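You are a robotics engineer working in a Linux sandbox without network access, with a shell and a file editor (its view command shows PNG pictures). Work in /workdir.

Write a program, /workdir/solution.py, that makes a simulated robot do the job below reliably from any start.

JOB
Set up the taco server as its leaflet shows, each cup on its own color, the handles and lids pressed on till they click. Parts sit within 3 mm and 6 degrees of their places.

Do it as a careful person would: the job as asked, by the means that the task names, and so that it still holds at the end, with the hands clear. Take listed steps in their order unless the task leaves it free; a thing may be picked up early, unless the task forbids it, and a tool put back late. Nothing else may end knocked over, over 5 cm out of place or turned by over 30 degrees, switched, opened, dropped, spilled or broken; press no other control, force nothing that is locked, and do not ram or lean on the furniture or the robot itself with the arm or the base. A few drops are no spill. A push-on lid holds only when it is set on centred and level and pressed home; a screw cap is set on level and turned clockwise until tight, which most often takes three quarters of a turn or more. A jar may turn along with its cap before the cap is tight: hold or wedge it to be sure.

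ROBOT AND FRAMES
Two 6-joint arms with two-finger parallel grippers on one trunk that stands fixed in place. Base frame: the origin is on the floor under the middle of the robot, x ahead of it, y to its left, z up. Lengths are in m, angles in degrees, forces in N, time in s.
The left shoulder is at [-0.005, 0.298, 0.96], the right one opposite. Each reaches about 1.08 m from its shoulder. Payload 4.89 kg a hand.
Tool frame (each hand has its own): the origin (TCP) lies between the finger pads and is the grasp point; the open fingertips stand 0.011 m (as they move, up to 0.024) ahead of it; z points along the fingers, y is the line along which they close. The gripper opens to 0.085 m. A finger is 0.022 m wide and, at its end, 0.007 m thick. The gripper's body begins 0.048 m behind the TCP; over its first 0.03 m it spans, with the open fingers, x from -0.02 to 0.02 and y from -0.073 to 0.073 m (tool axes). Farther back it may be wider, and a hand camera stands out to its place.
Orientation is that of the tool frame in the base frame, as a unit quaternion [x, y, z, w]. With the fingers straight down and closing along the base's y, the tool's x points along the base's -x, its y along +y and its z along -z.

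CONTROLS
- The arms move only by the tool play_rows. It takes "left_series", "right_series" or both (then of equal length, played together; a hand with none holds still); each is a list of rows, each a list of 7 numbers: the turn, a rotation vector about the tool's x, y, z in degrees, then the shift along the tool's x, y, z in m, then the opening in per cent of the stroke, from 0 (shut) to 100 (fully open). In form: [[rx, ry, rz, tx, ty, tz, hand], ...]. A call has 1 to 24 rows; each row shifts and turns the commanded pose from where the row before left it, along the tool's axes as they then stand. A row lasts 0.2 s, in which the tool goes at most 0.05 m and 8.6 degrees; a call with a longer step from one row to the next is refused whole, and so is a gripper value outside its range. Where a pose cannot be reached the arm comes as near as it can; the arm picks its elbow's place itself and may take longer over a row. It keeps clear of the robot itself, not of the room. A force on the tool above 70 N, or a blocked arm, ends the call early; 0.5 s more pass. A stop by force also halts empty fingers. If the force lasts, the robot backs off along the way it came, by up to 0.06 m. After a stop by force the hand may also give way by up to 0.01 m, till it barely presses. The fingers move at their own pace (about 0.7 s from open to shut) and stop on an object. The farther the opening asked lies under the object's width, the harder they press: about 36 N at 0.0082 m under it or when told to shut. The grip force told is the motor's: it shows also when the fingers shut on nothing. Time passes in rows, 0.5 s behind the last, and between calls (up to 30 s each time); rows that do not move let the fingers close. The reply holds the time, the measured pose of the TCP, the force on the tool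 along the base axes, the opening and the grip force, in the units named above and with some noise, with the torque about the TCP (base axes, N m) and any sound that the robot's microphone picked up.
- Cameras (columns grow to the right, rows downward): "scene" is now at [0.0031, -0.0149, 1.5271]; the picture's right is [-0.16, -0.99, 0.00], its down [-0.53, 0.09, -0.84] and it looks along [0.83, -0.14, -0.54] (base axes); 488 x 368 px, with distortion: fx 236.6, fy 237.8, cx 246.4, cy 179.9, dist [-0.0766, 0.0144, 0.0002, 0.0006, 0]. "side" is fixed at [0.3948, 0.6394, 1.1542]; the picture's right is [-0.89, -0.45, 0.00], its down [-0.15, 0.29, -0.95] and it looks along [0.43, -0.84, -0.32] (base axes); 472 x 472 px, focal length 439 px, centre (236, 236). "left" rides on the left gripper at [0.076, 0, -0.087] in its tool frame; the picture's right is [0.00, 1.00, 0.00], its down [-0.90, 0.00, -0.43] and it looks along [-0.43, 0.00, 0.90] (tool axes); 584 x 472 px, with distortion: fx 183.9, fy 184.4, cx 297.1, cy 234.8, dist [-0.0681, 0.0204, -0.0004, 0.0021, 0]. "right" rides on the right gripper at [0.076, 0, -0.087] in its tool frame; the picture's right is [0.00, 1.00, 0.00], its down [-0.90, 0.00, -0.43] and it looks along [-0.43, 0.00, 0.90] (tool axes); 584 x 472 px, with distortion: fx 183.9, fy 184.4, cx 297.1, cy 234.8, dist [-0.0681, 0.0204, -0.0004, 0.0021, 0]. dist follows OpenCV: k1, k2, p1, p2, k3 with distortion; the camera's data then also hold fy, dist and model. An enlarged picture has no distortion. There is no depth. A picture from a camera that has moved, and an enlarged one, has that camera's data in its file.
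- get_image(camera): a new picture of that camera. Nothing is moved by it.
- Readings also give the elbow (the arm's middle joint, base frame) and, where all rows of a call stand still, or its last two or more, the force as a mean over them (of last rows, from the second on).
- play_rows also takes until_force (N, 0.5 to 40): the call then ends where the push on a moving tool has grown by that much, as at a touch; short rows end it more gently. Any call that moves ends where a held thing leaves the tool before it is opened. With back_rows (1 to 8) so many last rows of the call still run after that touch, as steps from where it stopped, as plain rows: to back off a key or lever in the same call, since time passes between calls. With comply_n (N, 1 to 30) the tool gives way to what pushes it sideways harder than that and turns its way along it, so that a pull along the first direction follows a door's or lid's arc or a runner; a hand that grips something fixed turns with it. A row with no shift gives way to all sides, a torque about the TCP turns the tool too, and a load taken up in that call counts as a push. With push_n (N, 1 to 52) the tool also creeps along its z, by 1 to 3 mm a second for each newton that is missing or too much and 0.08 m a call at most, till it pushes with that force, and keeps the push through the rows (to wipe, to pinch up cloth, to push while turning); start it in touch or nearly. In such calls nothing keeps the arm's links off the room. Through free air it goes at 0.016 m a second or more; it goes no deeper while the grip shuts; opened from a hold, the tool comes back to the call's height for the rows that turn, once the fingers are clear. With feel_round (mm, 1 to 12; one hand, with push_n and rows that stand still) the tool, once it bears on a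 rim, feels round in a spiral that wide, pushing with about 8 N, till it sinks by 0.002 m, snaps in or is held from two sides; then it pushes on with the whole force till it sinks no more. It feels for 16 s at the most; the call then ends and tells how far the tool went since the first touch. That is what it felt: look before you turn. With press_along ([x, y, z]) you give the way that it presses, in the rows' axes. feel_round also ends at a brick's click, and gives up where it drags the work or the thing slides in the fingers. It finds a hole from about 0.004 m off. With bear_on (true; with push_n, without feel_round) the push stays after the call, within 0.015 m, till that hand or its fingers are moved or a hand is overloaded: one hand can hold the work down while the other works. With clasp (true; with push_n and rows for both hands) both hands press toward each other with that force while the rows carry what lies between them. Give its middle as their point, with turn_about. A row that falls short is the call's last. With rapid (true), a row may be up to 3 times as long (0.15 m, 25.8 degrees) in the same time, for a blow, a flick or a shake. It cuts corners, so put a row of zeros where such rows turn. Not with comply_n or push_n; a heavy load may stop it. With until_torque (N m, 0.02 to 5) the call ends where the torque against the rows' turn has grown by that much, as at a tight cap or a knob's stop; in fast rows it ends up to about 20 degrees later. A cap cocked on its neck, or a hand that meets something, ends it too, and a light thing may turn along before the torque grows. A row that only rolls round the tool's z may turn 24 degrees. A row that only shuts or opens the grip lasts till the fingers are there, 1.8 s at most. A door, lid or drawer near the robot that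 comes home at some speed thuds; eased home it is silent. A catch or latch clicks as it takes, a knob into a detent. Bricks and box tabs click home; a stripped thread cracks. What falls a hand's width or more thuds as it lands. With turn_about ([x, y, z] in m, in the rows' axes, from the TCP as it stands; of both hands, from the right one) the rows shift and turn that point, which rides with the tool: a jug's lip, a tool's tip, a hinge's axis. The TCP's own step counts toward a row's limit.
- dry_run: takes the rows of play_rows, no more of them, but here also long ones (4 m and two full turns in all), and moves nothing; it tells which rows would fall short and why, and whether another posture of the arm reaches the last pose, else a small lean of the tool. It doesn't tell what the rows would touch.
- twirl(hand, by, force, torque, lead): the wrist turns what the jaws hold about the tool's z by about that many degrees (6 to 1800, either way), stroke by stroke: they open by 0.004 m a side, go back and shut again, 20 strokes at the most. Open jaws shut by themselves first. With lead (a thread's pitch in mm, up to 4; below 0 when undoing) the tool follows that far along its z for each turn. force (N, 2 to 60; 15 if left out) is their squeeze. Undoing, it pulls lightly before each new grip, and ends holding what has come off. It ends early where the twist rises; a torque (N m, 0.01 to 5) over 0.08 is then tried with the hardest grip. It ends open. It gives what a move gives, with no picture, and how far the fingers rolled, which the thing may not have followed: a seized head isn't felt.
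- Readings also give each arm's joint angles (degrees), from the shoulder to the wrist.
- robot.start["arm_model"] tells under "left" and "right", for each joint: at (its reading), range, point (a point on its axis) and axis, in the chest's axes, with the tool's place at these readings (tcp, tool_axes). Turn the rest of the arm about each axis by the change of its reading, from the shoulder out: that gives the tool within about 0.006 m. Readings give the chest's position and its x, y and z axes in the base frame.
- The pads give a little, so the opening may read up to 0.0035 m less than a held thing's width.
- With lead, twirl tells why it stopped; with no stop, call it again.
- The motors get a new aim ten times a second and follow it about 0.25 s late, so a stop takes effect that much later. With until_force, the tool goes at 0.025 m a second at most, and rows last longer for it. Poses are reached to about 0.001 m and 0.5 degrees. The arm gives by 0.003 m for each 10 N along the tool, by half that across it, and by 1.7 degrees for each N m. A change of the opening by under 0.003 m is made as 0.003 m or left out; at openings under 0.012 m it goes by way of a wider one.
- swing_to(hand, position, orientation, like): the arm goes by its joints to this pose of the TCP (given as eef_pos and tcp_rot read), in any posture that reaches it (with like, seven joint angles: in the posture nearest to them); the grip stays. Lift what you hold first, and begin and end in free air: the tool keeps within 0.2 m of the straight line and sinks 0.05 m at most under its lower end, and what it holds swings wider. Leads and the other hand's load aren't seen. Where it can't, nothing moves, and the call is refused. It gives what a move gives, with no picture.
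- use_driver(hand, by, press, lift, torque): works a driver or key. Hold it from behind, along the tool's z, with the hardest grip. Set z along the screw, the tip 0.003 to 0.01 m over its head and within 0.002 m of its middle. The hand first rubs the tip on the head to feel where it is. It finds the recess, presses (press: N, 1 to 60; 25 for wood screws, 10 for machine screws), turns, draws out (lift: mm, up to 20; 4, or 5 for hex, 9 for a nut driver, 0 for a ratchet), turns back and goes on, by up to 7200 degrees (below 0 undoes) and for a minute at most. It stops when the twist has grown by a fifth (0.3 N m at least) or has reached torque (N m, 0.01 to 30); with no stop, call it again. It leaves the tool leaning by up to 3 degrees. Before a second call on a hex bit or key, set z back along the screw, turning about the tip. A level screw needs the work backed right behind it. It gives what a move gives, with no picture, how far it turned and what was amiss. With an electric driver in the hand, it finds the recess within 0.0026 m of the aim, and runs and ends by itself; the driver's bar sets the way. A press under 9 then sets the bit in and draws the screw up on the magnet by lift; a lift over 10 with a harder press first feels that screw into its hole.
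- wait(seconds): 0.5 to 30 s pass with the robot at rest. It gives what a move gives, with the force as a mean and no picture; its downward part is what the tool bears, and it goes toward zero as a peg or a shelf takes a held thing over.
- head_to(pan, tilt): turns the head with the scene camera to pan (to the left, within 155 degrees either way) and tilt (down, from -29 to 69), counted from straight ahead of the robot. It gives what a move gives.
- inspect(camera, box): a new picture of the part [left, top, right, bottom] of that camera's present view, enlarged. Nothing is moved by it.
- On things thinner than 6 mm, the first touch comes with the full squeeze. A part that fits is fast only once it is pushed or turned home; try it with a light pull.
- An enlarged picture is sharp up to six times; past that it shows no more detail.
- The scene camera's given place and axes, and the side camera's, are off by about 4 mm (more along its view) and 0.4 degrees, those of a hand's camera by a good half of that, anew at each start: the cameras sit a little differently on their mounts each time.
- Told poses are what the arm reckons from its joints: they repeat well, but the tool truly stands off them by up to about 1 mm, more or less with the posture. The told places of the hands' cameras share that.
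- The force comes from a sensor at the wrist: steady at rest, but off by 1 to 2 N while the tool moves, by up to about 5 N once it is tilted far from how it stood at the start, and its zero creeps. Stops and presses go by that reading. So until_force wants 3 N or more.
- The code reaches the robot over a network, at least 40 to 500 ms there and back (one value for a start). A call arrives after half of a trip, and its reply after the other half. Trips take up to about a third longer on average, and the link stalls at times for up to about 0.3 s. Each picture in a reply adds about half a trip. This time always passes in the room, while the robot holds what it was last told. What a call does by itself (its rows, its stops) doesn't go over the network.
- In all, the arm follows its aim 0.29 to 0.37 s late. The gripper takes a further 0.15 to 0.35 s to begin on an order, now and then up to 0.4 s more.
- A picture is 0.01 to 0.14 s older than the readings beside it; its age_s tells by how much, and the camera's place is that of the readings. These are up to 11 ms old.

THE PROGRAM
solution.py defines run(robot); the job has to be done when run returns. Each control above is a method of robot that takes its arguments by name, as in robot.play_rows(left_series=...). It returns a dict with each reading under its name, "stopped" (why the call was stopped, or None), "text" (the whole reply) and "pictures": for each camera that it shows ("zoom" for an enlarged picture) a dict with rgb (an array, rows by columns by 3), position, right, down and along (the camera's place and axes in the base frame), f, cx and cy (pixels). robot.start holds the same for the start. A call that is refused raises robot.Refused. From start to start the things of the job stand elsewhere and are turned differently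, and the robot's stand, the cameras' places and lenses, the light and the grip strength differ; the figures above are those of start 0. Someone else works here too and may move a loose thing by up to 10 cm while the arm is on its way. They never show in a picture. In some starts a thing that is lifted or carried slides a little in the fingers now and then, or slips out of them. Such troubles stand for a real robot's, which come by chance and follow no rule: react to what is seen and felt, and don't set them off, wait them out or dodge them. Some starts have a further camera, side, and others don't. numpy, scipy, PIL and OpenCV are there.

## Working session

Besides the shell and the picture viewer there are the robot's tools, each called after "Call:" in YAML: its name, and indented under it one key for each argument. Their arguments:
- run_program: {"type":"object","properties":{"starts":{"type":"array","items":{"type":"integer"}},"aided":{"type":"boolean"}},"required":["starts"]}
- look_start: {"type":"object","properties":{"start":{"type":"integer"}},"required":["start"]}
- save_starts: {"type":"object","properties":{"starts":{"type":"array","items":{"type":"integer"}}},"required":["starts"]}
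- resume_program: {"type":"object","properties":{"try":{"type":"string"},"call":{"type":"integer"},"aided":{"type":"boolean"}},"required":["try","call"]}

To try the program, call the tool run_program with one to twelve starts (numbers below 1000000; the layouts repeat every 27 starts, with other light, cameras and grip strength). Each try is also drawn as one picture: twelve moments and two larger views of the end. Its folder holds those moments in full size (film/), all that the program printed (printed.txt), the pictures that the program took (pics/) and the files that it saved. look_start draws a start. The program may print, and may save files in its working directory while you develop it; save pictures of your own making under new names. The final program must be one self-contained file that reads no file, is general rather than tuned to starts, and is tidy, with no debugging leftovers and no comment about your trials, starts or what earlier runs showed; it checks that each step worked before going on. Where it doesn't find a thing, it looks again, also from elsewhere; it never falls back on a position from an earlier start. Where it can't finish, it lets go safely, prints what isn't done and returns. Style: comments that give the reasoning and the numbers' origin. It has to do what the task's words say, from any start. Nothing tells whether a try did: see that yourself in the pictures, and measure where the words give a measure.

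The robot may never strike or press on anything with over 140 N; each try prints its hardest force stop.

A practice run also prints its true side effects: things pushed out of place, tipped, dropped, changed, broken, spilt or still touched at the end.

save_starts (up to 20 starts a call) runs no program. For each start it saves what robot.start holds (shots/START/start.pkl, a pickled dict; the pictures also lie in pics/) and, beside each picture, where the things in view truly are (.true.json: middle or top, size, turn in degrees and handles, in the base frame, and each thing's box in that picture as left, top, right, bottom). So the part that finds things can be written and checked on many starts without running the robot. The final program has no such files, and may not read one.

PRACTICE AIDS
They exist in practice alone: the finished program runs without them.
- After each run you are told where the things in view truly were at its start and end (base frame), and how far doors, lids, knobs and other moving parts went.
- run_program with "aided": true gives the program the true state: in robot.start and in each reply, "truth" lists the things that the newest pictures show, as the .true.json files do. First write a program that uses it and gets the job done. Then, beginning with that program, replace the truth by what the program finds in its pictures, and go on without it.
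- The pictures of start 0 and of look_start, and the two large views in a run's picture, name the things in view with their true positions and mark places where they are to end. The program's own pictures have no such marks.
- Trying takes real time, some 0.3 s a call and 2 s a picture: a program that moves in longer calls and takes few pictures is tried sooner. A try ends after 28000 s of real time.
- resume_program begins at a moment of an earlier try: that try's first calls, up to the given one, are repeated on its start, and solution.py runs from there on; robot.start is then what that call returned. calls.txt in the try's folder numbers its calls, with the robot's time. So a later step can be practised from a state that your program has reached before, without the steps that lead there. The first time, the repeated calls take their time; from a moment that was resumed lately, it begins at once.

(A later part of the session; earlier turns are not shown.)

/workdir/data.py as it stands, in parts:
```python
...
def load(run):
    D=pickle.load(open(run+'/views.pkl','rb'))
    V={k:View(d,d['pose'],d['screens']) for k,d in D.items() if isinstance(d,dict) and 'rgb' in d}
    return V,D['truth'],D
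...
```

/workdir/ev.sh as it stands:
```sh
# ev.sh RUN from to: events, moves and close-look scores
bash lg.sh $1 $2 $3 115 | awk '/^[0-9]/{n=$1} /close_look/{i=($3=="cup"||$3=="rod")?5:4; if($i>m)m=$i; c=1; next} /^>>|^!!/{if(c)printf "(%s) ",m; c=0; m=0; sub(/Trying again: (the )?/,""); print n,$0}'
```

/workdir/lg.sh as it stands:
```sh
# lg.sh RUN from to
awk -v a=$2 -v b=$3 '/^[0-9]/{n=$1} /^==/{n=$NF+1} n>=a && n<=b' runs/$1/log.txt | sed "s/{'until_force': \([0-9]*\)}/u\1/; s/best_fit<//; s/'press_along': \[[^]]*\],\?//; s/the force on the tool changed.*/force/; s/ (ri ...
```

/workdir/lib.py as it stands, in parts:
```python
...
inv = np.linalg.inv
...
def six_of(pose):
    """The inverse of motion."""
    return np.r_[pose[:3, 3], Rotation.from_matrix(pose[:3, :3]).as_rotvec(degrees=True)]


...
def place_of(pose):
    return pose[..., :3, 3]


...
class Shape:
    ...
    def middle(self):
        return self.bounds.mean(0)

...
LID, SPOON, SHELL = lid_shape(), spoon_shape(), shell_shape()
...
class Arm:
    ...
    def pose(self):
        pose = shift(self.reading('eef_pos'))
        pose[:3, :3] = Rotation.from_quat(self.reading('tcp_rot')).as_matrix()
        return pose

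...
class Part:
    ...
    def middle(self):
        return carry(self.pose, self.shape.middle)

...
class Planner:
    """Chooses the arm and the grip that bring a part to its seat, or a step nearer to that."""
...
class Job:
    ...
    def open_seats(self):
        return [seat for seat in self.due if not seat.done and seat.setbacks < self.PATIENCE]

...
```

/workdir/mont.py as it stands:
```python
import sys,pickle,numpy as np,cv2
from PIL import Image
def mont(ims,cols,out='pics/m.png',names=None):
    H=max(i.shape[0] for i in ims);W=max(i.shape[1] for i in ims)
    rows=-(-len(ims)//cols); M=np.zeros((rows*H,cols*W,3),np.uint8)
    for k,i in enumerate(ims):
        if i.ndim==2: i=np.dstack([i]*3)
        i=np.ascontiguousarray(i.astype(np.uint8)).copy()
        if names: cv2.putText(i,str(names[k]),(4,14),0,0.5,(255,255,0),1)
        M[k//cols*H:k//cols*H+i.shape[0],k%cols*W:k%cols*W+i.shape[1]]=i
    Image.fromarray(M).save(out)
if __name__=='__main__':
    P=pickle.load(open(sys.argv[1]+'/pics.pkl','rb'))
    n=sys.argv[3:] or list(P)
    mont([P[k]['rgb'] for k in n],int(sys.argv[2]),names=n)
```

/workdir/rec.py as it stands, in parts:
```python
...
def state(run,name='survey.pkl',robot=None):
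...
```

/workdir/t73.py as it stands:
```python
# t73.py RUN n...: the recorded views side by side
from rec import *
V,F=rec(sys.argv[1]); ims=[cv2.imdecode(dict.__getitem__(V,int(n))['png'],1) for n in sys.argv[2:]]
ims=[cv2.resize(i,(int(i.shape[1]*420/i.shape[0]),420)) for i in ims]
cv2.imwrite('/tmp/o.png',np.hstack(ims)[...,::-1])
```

```bash
cd /workdir && cat src/g_survey.py; bash lg.sh 041_start91 545 600 | cut -c1-150 | grep -v "fit .* \(locate\|refine\)" | tail -60
```

```text
# --------------------------------------------------------------------------
# Looking over the table
# --------------------------------------------------------------------------

# Large parts come first: each one that is found hides false matches of the smaller ones.
KIT = {BOARD: 1, DIVIDER: 4, SHELL: 3, SPOON: 3, **dict.fromkeys(CUPS.values(), 1),
       ROD: 1, HANDLE: 2, LID: 3}
# From here neither arm hides the table from the head's camera.
PARKED = {'right': (0.32, -0.5, 1.0), 'left': (0.45, 0.5, 1.05)}


class Survey:
    """Keeps the room's model up to date."""

    def __init__(self, room):
        self.room, self.rig = room, room.rig
        self.stale = True  # is a new look over the table due?
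        self.mirages = []  # (shape, place) of sightings that a close look did not bear out
        self.missed = set()  # the shapes of which a part went missing: it may have tumbled

    def park(self, arm):
        if norm(place_of(arm.pose) - PARKED[arm.side]) > 0.02:
            self.room.travel(arm, shift(PARKED[arm.side]) @ DOWN)

    def begin(self):
        """Find the table, the leaflets and the base, and true up the cameras on the base."""
        room, head = self.room, self.rig.head
        for arm in self.rig.arms[::-1]:
            arm.move(shift(PARKED[arm.side]) @ DOWN, ROW_SHIFT)
        for y in (-0.3, 0.0, -0.6, 0.3):
            self.rig.face(np.array([0.8, y, room.height]))
            wide = head.view(lattice((0.5, 1.4), (y - 0.8, y + 0.8), [room.height]))
            room.find_edges(wide)
            guesses = candidates(BASE, BASE.rests, [wide], room.cells[room.top], (), 6 * MM)
            if any(self.seek_base(place_of(guess)) for guess in distinct(guesses, BASE, 2)):
                break
        else:
            raise Setback('the base is not in sight')
        self.note_leaflets(wide)
        self.measure_base(self.rig.arms[0])
        self.true_up(head)
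        wide.pose = wide.pose @ head.error
        room.find_edges(wide)
        self.note_leaflets(wide)
        self.measure_front(self.rig.arms[0])

    def measure_front(self, arm):
        """Measure the table's front edge from above: the head takes its face for more table."""
        room = self.room
        edge, views = room.front @ shift(carry(inv(room.front), -0.1 * Y) * Y + 0.01 * X), []
        for end in EDGE.bounds:
            room.travel(arm, room.lookout(arm, carry(edge, end / 2 + 0.08 * X), 0.3))
            views.append(arm.camera.view(carry(edge, [0 * end, end])))
        edge = home_in(EDGE, edge[None], views, (0.01, 0, 0, 0, 0, 0.5))
        fit = Fit(EDGE, edge, views, (0.01, 1e-5, 1e-5, 1e-3, 1e-3, 1))
        if fit.score > 0.5:
            room.put_front(place_of(fit.pose), swing(fit.pose, X))

    def note_leaflets(self, view):
        room = self.room
        fits = find(LEAFLET, [view], room.cells[room.top], 2)[:2]
        room.parts = [room.base] + [Part(LEAFLET, fit.pose) for fit in fits]

    def seek_base(self, near):
        """Look for the base with the head's camera, round a place."""
        room = self.room
        view = self.rig.head.view(near + lattice((-0.2, 0.2), (-0.27, 0.27), [0]))
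        places = room.cells[room.top & (norm(room.cells - near) < 0.15)]
        fits = find(room.landmark, [view], places, 1, hints=[room.base.pose] if room.base else ())
        if not fits or fits[0].score < 0.3:
            return False
        x, y, _ = place_of(fits[0].pose)
        level = shift((x, y, room.height)) @ turn(Z, heading(swing(fits[0].pose, X))) @ BASE.rests[0]
        room.base = room.base or Part(BASE, level)
        room.put_base(level)
        return True

    def measure_base(self, arm):
        """Measure how the hand's camera sits, and with it the base and the table's height."""
        room, views = self.room, []
        for spin, lean in ((0, (0, -25)), (0, (0, 0)), (150, (15, 0)), (-150, (-15, 0))):
            toward = swing(turn(np.r_[lean, 0]), -Z)
            room.travel(arm, room.lookout(arm, room.base.middle, 0.25, toward, (spin,)))
            views.append(arm.camera.view(room.base.surround(0.015)))
        pose = home_in(BASE, room.base.pose[None], views, (0.01, 0.01, 0.01, 0, 0, 1))
        arm.camera.error, pose = mount_error(views, pose)
        arm.camera.trued = True
        room.put_base(pose)
        room.height = pose[2, 3] - BASE_THICK * MM

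    def true_up(self, camera):
        """Measure how a camera sits, from one view of the base, whose pose is known."""
        room = self.room
        if camera.arm:
            room.travel(camera.arm, room.lookout(camera.arm, room.base.middle, 0.3))
        view = camera.view(room.base.surround(0.02))
        told = view.pose
        camera.trued = self.align(view, (4 * MM, 4 * MM, 8 * MM, 0.4, 0.4, 0.4))
        camera.error = inv(told) @ view.pose

    def align(self, view, slack):
        """Correct the pose of a view so that it shows the base where it is."""
        shape, base = self.room.landmark, self.room.base.pose
        screens = self.room.screens(but=self.room.base)
        seen = home_in(shape, base[None], [view], (*[2 * slack[0]] * 3, 0, 0, slack[5]))
        fit = Fit(shape, seen, [view], slack, view.pose, screens=screens, expected=base)
        if fit.score > 0.4:
            view.pose = base @ inv(fit.pose) @ view.pose
        return fit.score > 0.4

    def views_on_base(self, arm, points):
        """Views of some points from a hand and from the head, with the base measured anew."""
        room = self.room
        near, far = arm.camera.view(points), self.rig.head.view(points)
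        fit = best_fit(room.landmark, room.base.pose, [near], (4 * MM, 4 * MM, 0, 0, 0, 1),
                       (1 * MM, 1 * MM, 0.5 * MM, 0.05, 0.05, 0.2), room.screens(but=room.base),
                       shift(points.mean(0)))
        if fit.score < 0.4:
            raise Lost('the base is not where it was')
        room.put_base(fit.pose)
        return [near, far] if self.align(far, (1 * MM, 1 * MM, 1e-5, 1e-3, 1e-3, 0.05)) else [near]

    def take_stock(self, stagger=0.0):
        """Find all loose parts, in views from the head and from above. They lie round the base."""
        room, arm = self.room, self.rig.arms[0]
        for each in self.rig.arms:
            self.park(each)
        if len(room.parts) > 3:
            self.seek_base(room.base.middle)
        cells = room.cells[room.top]
        front, right = cells.min(0)[:2]
        bounds = np.linspace(right, room.base.middle[1] + 0.55 + abs(stagger), 5)
        tiles = [lattice(front + np.array(xs), ys, (room.height, room.height + 0.06))
                 for i, ys in enumerate(zip(bounds - 0.02, bounds[1:] + 0.02))
                 for xs in ((0, 0.32), (0.27, 0.59))[::(-1) ** i]]
        views = [self.rig.head.view(tile) for tile in tiles]
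        for tile in tiles:
            middle = tile.mean(0)
            room.travel(arm, room.lookout(arm, middle + (stagger, stagger, 0), 0.3))
            views.append(arm.camera.view(middle + lattice((-0.16, 0.16), (-0.18, 0.18), [0])))
        self.sort_out(views)
        self.stale = False

    def sort_out(self, views):
        room, hints = self.room, {}
        room.parts = [part for part in room.parts
                      if part.seated or part.astray or part.shape in (BASE, LEAFLET)]
        fresh = room.parts
        on_base = room.distance_from([room.base]) < 6 * MM
        places = room.cells + Z * BASE_THICK * MM * on_base[..., None]
        for shape, count in KIT.items():
            for view in views:
                view.block([(part.pose, part.shape.solids) for part in fresh])
            count -= sum(part.shape is shape for part in room.parts)
            possible = room.top & (~on_base | (shape in self.missed))
            fits = count and find(shape, views, places[possible], count, room.parts,
                                  hints.get(shape, ()), shape in self.missed)
            fresh = [Part(shape, fit.pose) for fit in sorted(fits or (), key=self.doubt)[:count]]
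            room.parts = room.parts + fresh
            if shape is BOARD and fresh:
                hints = {shape: fresh[0].pose @ poses for shape, poses in ON_THE_BOARD.items()}
        room.find_clutter(views)

    def views_round(self, points, distance, sides):
        """Views of some points from the head, and from the right hand on so many sides."""
        room, arm, views = self.room, self.rig.arms[0], []
        self.park(self.rig.other(arm))
        for toward in unit(circle(-Z, 0.5, sides)[1:]):
            with suppress(Blocked):
                room.travel(arm, room.lookout(arm, points.mean(0), distance, toward))
                views.append(arm.camera.view(points))
        views.append(self.rig.head.view(points))
        for view in views:
            view.block(room.screens())
        return views

    def trace(self, part):
        """Find out how a part lies that has fallen, looking ever farther round where it fell."""
        room, shape, looks = self.room, part.shape, []
        ends = (part.middle + [[0 * Z], [0.7 * part.trail]]) * (1, 1, 0)
        room.parts.remove(part)
        self.missed.add(shape)
        screens = room.screens()
        # It may have dropped into a hole of the base or of the board, but it is none of its fellows.
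        fellow = [shape.bounds + [[-4 * MM], [4 * MM]]]
        solids = [(other.pose, fellow if other.shape is shape else other.shape.solids)
                  for other in room.parts if other.shape not in (BASE, BOARD)]
        for scatter in (0.03, 0.05, 0.08):
            wide = 0.05 + 3 * scatter
            square = lattice((-wide, wide), (-wide, wide), [room.height + 0.02])
            views = self.views_round(np.vstack(ends + square), 0.25, 5)
            for view, other in itertools.product(views, room.parts):
                view.explain(other.shape, other.pose)
            fits = find_anyhow(part, views, room.height, scatter, screens, solids)
            if fits:
                guess = Part(shape, min(fits, key=self.doubt).pose)
                looks.append(self.close_look(guess))
                if looks[-1].score > 0.5:
                    break
                if looks[-1].score < 0.3:
                    self.mirages.append((shape, guess.middle))
                    looks.pop()
        if not looks:
            raise Lost(f'the fallen {shape.name} is not in sight')
        part.pose, part.trail = max(looks, key=lambda fit: fit.score).pose, 0 * Z
        room.parts.append(part)

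    def trace_all(self):
        for part in [part for part in self.room.parts if part.astray]:
            self.trace(part)

    def close_look(self, part):
        """Fit a fallen part in views from three sides. If it may as well be lying flat, it is."""
        room, shape = self.room, part.shape
        views = self.views_round(part.surround(0.01), 0.22, 3)
        free = free_fit(shape, part.pose, views, room.screens())
        floor = room.height + BASE_THICK * MM * room.is_on_base(part.middle)
        flat = free_fit(shape, shape.toppled(free.pose, floor), views, room.screens(),
                        (3 * MM, 3 * MM, 0.1 * MM, 0.1, 0.1, 5))
        return flat if flat.score > 0.9 * free.score else free

    def miss(self, part):
        """Note that a part is not as it was seen. If that happens again, it may be leaning there."""
        part.astray |= part.shape in self.missed
        self.missed.add(part.shape)
        self.mirages.append((part.shape, part.middle))

    def doubt(self, fit):
        middle = carry(fit.pose, fit.shape.middle)
        failures = sum(shape is fit.shape and norm(place - middle) < 0.015 for shape, place in self.mirages)
        return -fit.score * 0.5 ** failures


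 fit spoon look .04 [26] [ .1 .1 -0. -0. 0. 0. ]
 fit spoon look .52 [46] [ 1.5 -.7 .1 3. .7 .1]
!! Trying again: the spoon needs another grip.
577 r 12 28.1 [.7214, -.5198, .9121] F [.2, 1.7, .2] w .0239 .0 
579 r 10 28.1 [.7986, -.4885, .8852] F [-.4, -2.3, -.7] w .0239 .0 
581 r 8 28.1 [.799, -.4089, .8863] F [.9, -2.9, -1.3] w .0239 .0 
583 r 8 28.1 [.7198, -.3784, .9135] F [2.9, -.2, -.2] w .0239 .0 
585 r 8 28.1 [.6658, -.4487, .9295] F [1.5, 2.3, .3] w .0239 .1 
 fit spoon free_fit<find_anyhow .61 [47, 36, 30, 28, 31, 21] [ 1. -.1 1.1 -.6 -.7 -4.4]
 fit spoon free_fit<find_anyhow .71 [47, 36, 35, 33, 32, 29] [-1.2 -1.1 1.2 -2.8 .9 -8.2]
 fit spoon free_fit<find_anyhow .60 [45, 36, 31, 28, 27, 20] [-.3 1.2 .5 0. -.5 3. ]
 fit spoon free_fit<find_anyhow .73 [47, 35, 36, 33, 32, 28] [ .3 -2.3 .6 -3.1 .4 2.6]
 fit spoon free_fit<find_anyhow .59 [42, 37, 28, 28, 24, 19] [-.8 .8 .4 .3 -.1 .2]
 fit spoon free_fit<find_anyhow .70 [47, 36, 34, 34, 32, 29] [ 1. -1.6 .7 -2.1 -.2 1.7]
 fit spoon free_fit<find_anyhow .61 [47, 36, 30, 28, 31, 21] [ 1. -.1 1.1 -.6 -.7 -4.4]
 fit spoon free_fit<find_anyhow .71 [47, 36, 35, 33, 32, 29] [-1.2 -1.1 1.2 -2.8 .9 -8.2]
 fit spoon free_fit<find_anyhow .33 [43, 54, 41, 26, 31, 21] [-.3 -4.4 -.8 -7.7 1.4 .7]
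 fit spoon free_fit<find_anyhow .33 [52, 54, 41, 28, 36, 23] [ .3 4.8 .5 8.7 -1.3 -.4]
 fit spoon free_fit<find_anyhow .29 [14, 11, 12, 11, 15, 10] [ .3 .5 2.7 -.5 .6 -.3]
 fit spoon free_fit<find_anyhow .29 [14, 10, 10, 11, 15, 10] [-.4 -.8 2.6 -.6 -.8 .3]
 fit spoon free_fit<find_anyhow .29 [13, 12, 13, 13, 15, 10] [ .1 .4 3.3 .8 .1 -0. ]
 fit spoon free_fit<find_anyhow .29 [13, 12, 13, 13, 15, 10] [-.1 -.4 3.3 -.8 -.1 -0. ]
 fit spoon free_fit<find_anyhow .27 [9, 7, 13, 11, 12, 9] [ .3 -.7 -0. -2. -.2 0. ]
 fit spoon free_fit<find_anyhow .27 [9, 7, 13, 11, 12, 9] [-.3 .7 -0. 2. .2 0. ]
 fit spoon free_fit<find_anyhow .17 [27, 26, 24, 26, 30, 23] [-.5 2.7 1. .1 .7 -0. ]
 fit spoon free_fit<find_anyhow .16 [31, 30, 29, 29, 33, 27] [ .9 -4.4 1.2 -2.1 -1.3 1. ]
588 r 13 28.1 [.7744, -.4971, .8693] F [-.5, -1.0, -.5] w .0239 .1 
590 r 10 28.1 [.7739, -.3995, .8703] F [1.8, -2.4, -1.1] w .0239 .0 
592 r 10 28.1 [.6813, -.4478, .9082] F [2.2, 1.7, -.5] w .0239 .1 
 fit spoon free_fit<close_look .79 [38, 30, 31, 28] [ .1 .5 -0. .4 -.2 1.9]
 fit spoon free_fit<close_look .60 [37, 27, 30, 20] [-.4 -.9 0. -3.2 .4 2.8]
 fit spoon free_fit<close_look .56 [35, 30, 31, 27] [ 0. 0. .9 -0. .1 -0. ]
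 fit spoon free_fit<close_look .66 [36, 27, 31, 25] [ .1 -0. -.2 0. -.2 -0. ]
595 r 8 28.1 [.7926, -.3406, .942] F [.9, -1.0, -1.2] w .0239 .0 
 fit base views_on_base .67 [199] [-.2 .1 0. 0. -0. 0. ]
 fit base views_on_base .67 [199] [-.2 .1 0. 0. -0. 0. ]
 fit base align<views_on_base .73 [269] [ .3 -0. .1 0. 0. -0. ]
 fit divider is_home .79 [78, 98] [ 0. 0. 0. -0. 0. -0.]
 fit divider is_home .79 [78, 98] [-0. 0. 0. -.1 0. -0. ]
 misfit divider [ .1 .4 -.1] 1.0
 fit divider is_home .79 [78, 99] [ 0. 0. -0. 0. -0. 0.]
 fit divider is_home .79 [78, 99] [ 0. .1 -0. 0. -0. 0. ]
 misfit divider [ .1 .3 -0. ] .5
 fit divider is_home .73 [87, 99] [ 0. -0. 0. 0. 0. 0.]
 fit divider is_home .73 [87, 99] [ 0. -0. 0. .1 0. 0. ]
 misfit divider [ .1 .1 -.1] .2
 fit divider is_home .76 [89, 99] [ 0. 0. .1 0. -0. -0. ]
 fit divider is_home .75 [89, 99] [ 0. 0. .1 0. 0. -0. ]
 misfit divider [ .3 .1 -.1] .1
 fit tie rod is_home .51 [56, 55] [ 0. .1 -0. -0. -0. -0. ]
 fit tie rod is_home .53 [56, 55] [ .1 .2 -.2 -0. -.2 -.1]
 misfit tie rod [-.1 .7 -1.2] .2
== spoon 597
 misfit spoon [ -9. 2.8 -27.4] 153.6
>> spoon tilt 3 at [ .665 -.456 .792] seat(r w4 t3>0 c19) 1s
 misfit spoon [0. 0. 0.] .0
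598 r 18 23.9 [.6587, -.4571, .8884] F [1.1, -.3, -.3] w .0199 .1 
 fit spoon look .61 [42] [-0. .9 -0. -0. 0. 0. ]
 fit spoon look .65 [37] [-.4 2. -0. 1.6 -.1 -1.1]
600 r 4 19.2 [.6601, -.4563, .8887] F [.6, -.3, .0] w .016 .2 
```

```bash
cd /workdir && cat > t81.py <<'E'
# t81.py RUN names from to: truth changes
import pickle,glob,sys
last={}
for f in sorted(glob.glob('runs/%s/views*.pkl'%sys.argv[1])):
    with open(f,'rb') as h:
        while 1:
            try: v=pickle.load(h)
            except EOFError: break
            if v['truth'] and int(sys.argv[3])<=v['n']<=int(sys.argv[4]):
                s=[]
                for t in v['truth']:
                    if t['name'].startswith(tuple(sys.argv[2].split(','))):
                        k=[k for k in t if 'middle' in k or 'cent' in k][0]; key=(t['name'][:5],tuple(round(x,3) for x in t[k]))
                        if not any(a[0]==key[0] and max(abs(p-q) for p,q in zip(a[1],key[1]))<.0015 for a in last): s.append(key)
                        last[key]=1
                if s: print(v['n'],s)
E
python3 t81.py 041_start91 sour,dip 330 1200; python3 - <<'E'
from rec import *
for n in (538,572):
    job=state('041_start91','job%d.pkl'%n)
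    print([(p.middle.round(3),p.seated,p.astray) for p in job.room.parts if p.shape is SPOON],[(s.done,s.part is not None) for s in job.steps[5]])
E
bash lg.sh 041_start91 524 540 | cut -c1-130
```

```text
330 [('dip s', (0.947, -0.396, 0.79)), ('dip s', (0.944, -0.431, 0.79)), ('sour ', (0.715, -0.746, 0.759)), ('dip s', (0.941, -0.466, 0.79))]
346 [('sour ', (0.671, -0.41, 0.791))]
352 [('sour ', (0.671, -0.41, 0.77))]
491 [('dip s', (0.621, -0.458, 0.76))]
520 [('dip s', (0.668, -0.454, 0.819))]
527 [('dip s', (0.668, -0.454, 0.791))]
554 [('dip s', (0.665, -0.456, 0.791)), ('dip s', (0.689, -0.446, 0.764))]
645 [('dip s', (0.659, -0.139, 0.744))]
842 [('dip s', (0.72, -0.601, 0.744))]
1005 [('dip s', (0.685, -0.459, 0.764))]
1034 [('dip s', (0.621, -0.19, 0.744)), ('sour ', (0.67, -0.409, 0.776))]
1063 [('dip s', (0.623, -0.16, 0.744))]
1117 [('dip s', (0.73, -0.459, 0.818))]
1124 [('dip s', (0.729, -0.459, 0.791))]
1147 [('dip s', (0.794, -0.463, 0.818))]
1153 [('dip s', (0.794, -0.463, 0.791))]
524 r 1 18.8 [.6886, -.4611, .8066] F [.0, -3.2, -2.4] w .0168 .1 
525 r 7 18.8 [.7248, -.4736, .8379] F [-.1, -3.3, -1.8] w .0168 .1 
>> spoon tilt 0 at [ .668 -.454 .791] seat(r w4 t0>0 c19) 0s
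 misfit spoon [-0. 0. 0.] .0
526 r 20 23.9 [.6685, -.4538, .8879] F [1.1, -1.3, -.5] w .0208 .1 
 fit spoon look .78 [42] [ 0. -.4 0. .2 0. 0. ]
 fit spoon look .89 [39] [ 0. .1 0. .6 .2 -.2]
528 r 4 19.2 [.6686, -.4538, .8879] F [.9, -1.1, -.5] w .0168 .0 
529 r 4 19.2 u10 [.668, -.4541, .8382] F [.8, -.5, -.5] w .0168 .1 
530 r 1 .0 [.668, -.454, .8383] F [.6, -.5, -.5] w .004 41.3 
531 r 5 .0 [.6677, -.454, .8632] F [1.2, -.7, .1] w .004 4.8 
532 r 9 .0 [.6685, -.4545, .8657] F [.4, -1.1, .5] w .004 4.6 
 fit base views_on_base .78 [53] [-.1 -.5 -0. -0. 0. 0. ]
 fit base views_on_base .78 [53] [-.1 -.6 -0. -0. 0. 0. ]
 fit base align<views_on_base .78 [136] [-.2 .2 .2 0. 0. -0. ]
 fit spoon sight .93 [22, 30] [-.3 .4 -.1 0. .1 -0. ]
 fit spoon sight .95 [22, 30] [-.3 .4 -.4 0. -0. 0. ]
535 r 2 .0 [.6676, -.4541, .859] F [.5, -.5, .1] w .004 41.2 
536 r 8 .0 u6 [.668, -.4541, .8389] F [.7, -1.4, .0] w .004 4.9 
 to go .3
537 r 1 19.2 [.668, -.4541, .839] F [.6, -1.2, .2] w .016 .0 
538 r 7 19.2 [.6676, -.454, .8885] F [.4, -.5, .0] w .016 .1 
 fit base views_on_base .69 [68] [ .2 .1 -.1 -0. 0. -0. ]
 fit base views_on_base .69 [68] [ .2 .1 -.1 -0. 0. -0. ]
 fit base align<views_on_base .79 [125] [-.3 .2 .1 0. 0. -0. ]
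 fit spoon is_home .76 [42, 48] [ 0. -.1 -.5 .2 0. 0. ]
 fit spoon is_home .82 [42, 48] [-.1 .1 -1.3 .3 .2 .2]
 misfit spoon [-0. .2 -.2] .4Traceback (most recent call last):
  File "<stdin>", line 3, in <module>
  File "/workdir/rec.py", line 25, in state
    s=undump(f'/workdir/runs/{run}/{name}',robot)
  File "<string>", line 27, in undump
FileNotFoundError: [Errno 2] No such file or directory: '/workdir/runs/041_start91/job538.pkl'
```

```bash
cd /workdir && ls runs/041_start91/job5*; python3 - <<'E'
from rec import *
for n in (541,549,574):
    try: job=state('041_start91','job%d.pkl'%n)
    except Exception as e: continue
    print(n,[(p.middle.round(3).tolist(),p.seated,p.astray) for p in job.room.parts if p.shape is SPOON],[(s.done,s.part is not None) for s in job.steps[5]])
E
bash lg.sh 041_start91 549 575 | cut -c1-130 | grep -v "fit \(div\|tie\|base\)" | tail -42; python3 t73.py 041_start91 566 568 570 1034
```

```text
runs/041_start91/job510.pkl
runs/041_start91/job525.pkl
runs/041_start91/job540.pkl
runs/041_start91/job549.pkl
runs/041_start91/job56.pkl
runs/041_start91/job574.pkl
runs/041_start91/job576.pkl
runs/041_start91/job597.pkl
549 [([0.941, -0.467, 0.79], False, False), ([0.943, -0.431, 0.79], False, False), ([0.668, -0.454, 0.792], True, False)] [(np.True_, True), (False, False), (False, False)]
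574 [([0.941, -0.467, 0.79], False, False), ([0.668, -0.454, 0.792], True, False), ([0.689, -0.447, 0.764], False, True)] [(np.True_, True), (False, False), (False, False)]
551 r 1 19.2 [.7324, -.4596, .9053] F [1.3, -.9, .0] w .016 .1 
552 r 7 19.2 [.732, -.4597, .9547] F [.9, -.5, .1] w .016 .1 
553 r 20 19.2 [.8047, -.5255, .9112] F [.4, 1.4, .7] w .016 .0 
555 r 19 19.2 [.8277, -.5482, .8913] F [.3, -1.8, -.3] w .016 .0 
557 r 24 19.2 [.775, -.3224, .8946] F [.9, -2.0, .2] w .016 .0 
558 r 6 19.2 [.9015, -.4163, .8944] F [1.2, -1.7, -.9] w .016 .0 
560 r 7 19.2 [.8045, -.3843, .9128] F [2.2, -1.4, .0] w .016 .0 
562 r 8 19.2 [.7493, -.4558, .9288] F [2.3, 2.2, .3] w .016 .0 
 fit spoon free_fit<find_anyhow .67 [36, 32, 21, 22, 36, 19] [ 1.2 -.5 -1.4 -.6 -2.3 -3.2]
 fit spoon free_fit<find_anyhow .73 [44, 37, 25, 29, 43, 28] [-1. .1 -.7 .4 2.3 9.4]
 fit spoon free_fit<find_anyhow .69 [36, 31, 21, 21, 35, 19] [ 1.6 -0. -1.3 .1 -2. .4]
 fit spoon free_fit<find_anyhow .65 [39, 39, 20, 25, 38, 20] [-1.4 -.1 -.4 -.3 1.8 1.3]
 fit spoon free_fit<find_anyhow .46 [11, 4, 3, 14, 16, 10] [-2.3 -1.3 -.6 -1.5 1.8 -0. ]
 fit spoon free_fit<find_anyhow .45 [12, 8, 7, 14, 16, 10] [ 2.5 1.3 -.6 1.6 -2.6 -.1]
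 fit spoon free_fit<find_anyhow .67 [36, 32, 21, 22, 36, 19] [ 1.2 -.5 -1.4 -.6 -2.3 -3.2]
 fit spoon free_fit<find_anyhow .73 [44, 37, 25, 29, 43, 28] [-1. .1 -.7 .4 2.3 9.4]
 fit spoon free_fit<find_anyhow .46 [11, 4, 3, 14, 16, 10] [-2.3 -1.3 -.6 -1.5 1.8 -0. ]
 fit spoon free_fit<find_anyhow .45 [12, 8, 7, 14, 16, 10] [ 2.5 1.3 -.6 1.6 -2.6 -.1]
 fit spoon free_fit<find_anyhow .56 [31, 34, 25, 26, 30, 15] [ 1.7 -9.2 -.6 -12. -2.2 -.2]
 fit spoon free_fit<find_anyhow .41 [37, 45, 33, 28, 40, 17] [-1.4 8.7 -.4 1.7 1.5 1.5]
 fit spoon free_fit<find_anyhow .64 [34, 33, 22, 22, 33, 15] [ 1.4 -3.5 -.3 -6.9 -2.4 .3]
 fit spoon free_fit<find_anyhow .67 [43, 35, 23, 28, 41, 25] [-1.8 4.3 0. 8.3 3.5 -3.8]
 fit spoon free_fit<find_anyhow .68 [12, 5, 2, 12, 14, 10] [-4.2 .9 1. -.8 4.6 -0. ]
 fit spoon free_fit<find_anyhow .68 [15, 5, 2, 12, 14, 10] [ 4.2 -1.2 1. .1 -4.7 -.6]
 fit spoon free_fit<find_anyhow .38 [10, 10, 10, 10, 10, 10] [ .9 1.2 -1.4 1. -1.4 .5]
 fit spoon free_fit<find_anyhow .22 [9, 10, 9, 9, 9, 9] [-1.2 -.3 -.8 -1.4 2.7 -.9]
565 r 13 19.2 [.7742, -.4965, .8686] F [-1.0, -1.4, -1.0] w .016 .1 
567 r 10 19.2 [.7745, -.3992, .8702] F [1.6, -3.2, -.9] w .016 .2 
569 r 10 19.2 [.681, -.4478, .9081] F [2.4, 2.4, .3] w .016 .0 
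 fit spoon free_fit<close_look .80 [40, 30, 27, 27] [-.1 -0. -.1 -0. -.1 2.7]
 fit spoon free_fit<close_look .65 [35, 27, 19, 19] [ .4 -1.3 -.8 -2.6 -.6 -3.6]
 fit spoon free_fit<close_look .56 [40, 31, 26, 26] [ 0. -0. .2 -0. -0. -0. ]
 fit spoon free_fit<close_look .66 [39, 27, 26, 25] [ 0. 0. -.1 0. -.2 -0. ]
572 r 8 19.2 [.792, -.3407, .9418] F [.8, -1.4, .4] w .016 .1 
== spoon 574
 misfit spoon [ -9. -43. -27.2] 152.9
>> spoon tilt 0 at [ .668 -.454 .792] table(r w8 t40>50 c142) 122s
 misfit spoon [192.3 123. -47.8] 9.1
575 r 13 28.1 [.7213, -.4583, .8484] F [.8, -4.0, -1.7] w .0239 .1 
 fit spoon look .04 [26] [ .1 .1 -0. -0. 0. 0. ]
 fit spoon look .52 [46] [ 1.5 -.7 .1 3. .7 .1]
!! Trying again: the spoon needs another grip.
```

View /tmp/o.png

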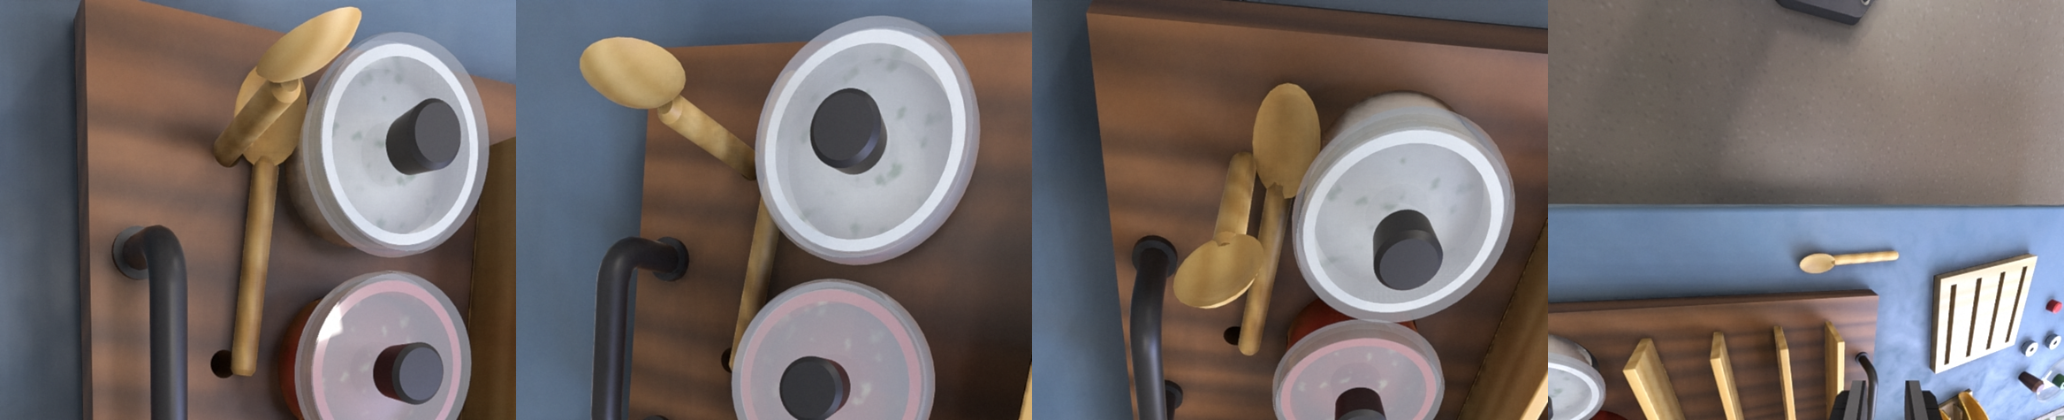

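```bash
cd /workdir && ls runs/041_start91/job{6,12,13}* ; cat > t82.py <<'E'
from rec import *
import time
np.set_printoptions(precision=3,suppress=True)
job=state(sys.argv[1],'job%s.pkl'%sys.argv[2]); room=job.room
seat=job.open_seats()[0]
for part in [p for p in room.parts if p.astray]:
    print(part.shape.name,part.middle,'rel seat',six_of(inv(room.base.pose@seat.pose)@part.pose)*[1e3,1e3,1e3,1,1,1])
    pl=Planner(room,part,seat)
    for m in sys.argv[3].split(','):
        t=time.time(); tr=getattr(pl,m)()
        if m=='ways_out': print(np.array(tr)[:6]*1e3)
        else: print(m,tr and (tr.grip.width,tr.cost,(part.pose@tr.grip.pose)[:3,2],place_of(tr.goal-part.pose)),'%.0fs'%(time.time()-t))
E
python3 t82.py 041_start91 661 direct,ways_out,pushed; python3 t82.py 041_start91 1268 direct,ways_out;  python3 t81.py 041_start91 "taco sh" 1200 1400
```

```text
runs/041_start91/job1219.pkl
runs/041_start91/job1244.pkl
runs/041_start91/job1268.pkl
runs/041_start91/job1296.pkl
runs/041_start91/job130.pkl
runs/041_start91/job132.pkl
runs/041_start91/job1359.pkl
runs/041_start91/job1387.pkl
runs/041_start91/job633.pkl
runs/041_start91/job661.pkl
spoon [ 0.689 -0.447  0.765] rel seat [  -4.831   66.712   19.36    26.398 -107.814  105.506]
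direct None 0s
[[-11.04  -65.07    0.   ]
 [-27.505 -59.996   0.   ]
 [  6.178 -65.71    0.   ]
 [-47.789  -4.493   0.   ]
 [-47.324   8.029   0.   ]
 [-48.925 -34.732   0.   ]]
pushed (0.0, np.float64(10.630145812734632), array([-0., -0., -1.]), array([-0.047,  0.008,  0.   ])) 21s
shell [ 0.751 -0.276  0.781] rel seat [ -8.519  -1.271  -3.062 -16.847 -20.785  -0.407]
direct None 0s
[]
1212 [('taco ', (0.747, -0.249, 0.787)), ('taco ', (0.739, -0.338, 0.83)), ('taco ', (0.923, -0.108, 0.775))]
1218 [('taco ', (0.739, -0.338, 0.787))]
1249 [('taco ', (0.74, -0.297, 0.787))]
```

```bash
cd /workdir && bash ev.sh 041_start97 1080 1400 | cut -c1-150; python3 t81.py 041_start97 "taco sh" 1080 1400; bash ev.sh 041_start99 500 1400 | cut -c1-150; python3 t81.py 041_start99 "taco sh" 800 1400
```

```text
1096 >> shell tilt 1 at [ .89 -.009 .775] seat(r w34 t8>8 c4) 0s
1121 !! DROP shell.
(.68) 1143 >> shell tilt 80 at [ .807 -.184 .777] table(r w36 t54>26 c177) 8s
1201 !! jaws missed the shell.
(.71) 1220 >> shell tilt 80 at [ .806 -.186 .772] table(r w37 t58>22 c177) 7s
1269 !! shell did not come along.
(.71) 1291 >> shell tilt 80 at [ .806 -.181 .773] push(r w0 t40>40 c17) 169s
(.71) 1313 >> shell tilt 80 at [ .806 -.181 .773] push(r w0 t40>40 c17) 168s
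(.71) 1335 >> shell tilt 80 at [ .806 -.181 .772] edge(r w54 t10>11 c146) 168s
(.77) 1399 !! ne 2708, in travel
1091 [('taco ', (0.719, -0.249, 0.83)), ('taco ', (0.89, -0.009, 0.775)), ('taco ', (0.689, 0.069, 0.767))]
1097 [('taco ', (0.718, -0.249, 0.787))]
1126 [('taco ', (0.806, -0.184, 0.777))]
1203 [('taco ', (0.806, -0.185, 0.772))]
1274 [('taco ', (0.805, -0.181, 0.773))]
1378 [('taco ', (0.589, 0.119, 0.752))]
500 >> lid tilt 0 at [ .811 -.555 .751] seat(r w18 t0>0 c0) 2s
520 >> spoon tilt 0 at [ .947 -.471 .79 ] seat(r w4 t0>0 c7) 1s
535 >> spoon tilt 0 at [ .947 -.401 .79 ] seat(r w4 t0>0 c7) 1s
577 !! spoon does not go into its place.
(.85) 601 >> spoon tilt 1 at [ .948 -.401 .79 ] seat(r w4 t1>0 c21) 1s
616 >> spoon tilt 0 at [ .947 -.436 .79 ] seat(r w4 t0>0 c7) 0s
636 >> shell tilt 0 at [.919 .03 .775] seat(r w34 t23>22 c26) 0s
663 !! DROP shell.
(.74) 685 >> shell tilt 0 at [ .756 -.228 .787] seat(r w34 t0>0 c15) 0s
735 >> shell tilt 0 at [ .914 -.024 .775] seat(r w34 t15>15 c16) 0s
767 >> shell tilt 1 at [ .909 -.078 .775] seat(r w34 t8>7 c47) 0s
792 !! DROP shell.
(.61) 814 >> shell tilt 166 at [ .802 -.129 .768] table(r w26 t0>0 c115) 7s
(.62) 880 >> shell tilt 165 at [ .759 -.6 .769] table(r w26 t0>0 c115) 7s
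(.65) 950 >> shell tilt 165 at [ .76 -.6 .769] table(r w26 t1>1 c115) 8s
(.64) 1022 >> shell tilt 165 at [ .76 -.599 .769] table(r w26 t0>0 c115) 8s
(.65) 1092 >> shell tilt 165 at [ .76 -.6 .769] table(r w26 t1>1 c115) 12s
(.64) 1164 >> shell tilt 165 at [ .759 -.6 .769] table(r w26 t0>0 c115) 8s
1164 !! no grip serves for the shell.
(.63) 1186 >> shell tilt 165 at [ .76 -.6 .768] table(r w26 t1>1 c115) 10s
(.65) 1256 >> shell tilt 165 at [ .76 -.6 .769] table(r w26 t0>0 c115) 7s
(.64) 1326 >> shell tilt 165 at [ .72 -.599 .768] table(r w26 t1>1 c115) 7s
(.62) 1396 >> shell tilt 165 at [ .72 -.601 .769] table(r w26 t0>0 c115) 7s
1399 !! le=3)
801 [('taco ', (0.753, -0.228, 0.787)), ('taco ', (0.748, -0.316, 0.787)), ('taco ', (0.802, -0.127, 0.767))]
865 [('taco ', (0.76, -0.599, 0.767))]
1311 [('taco ', (0.721, -0.598, 0.767))]
1381 [('taco ', (0.72, -0.6, 0.767))]
```

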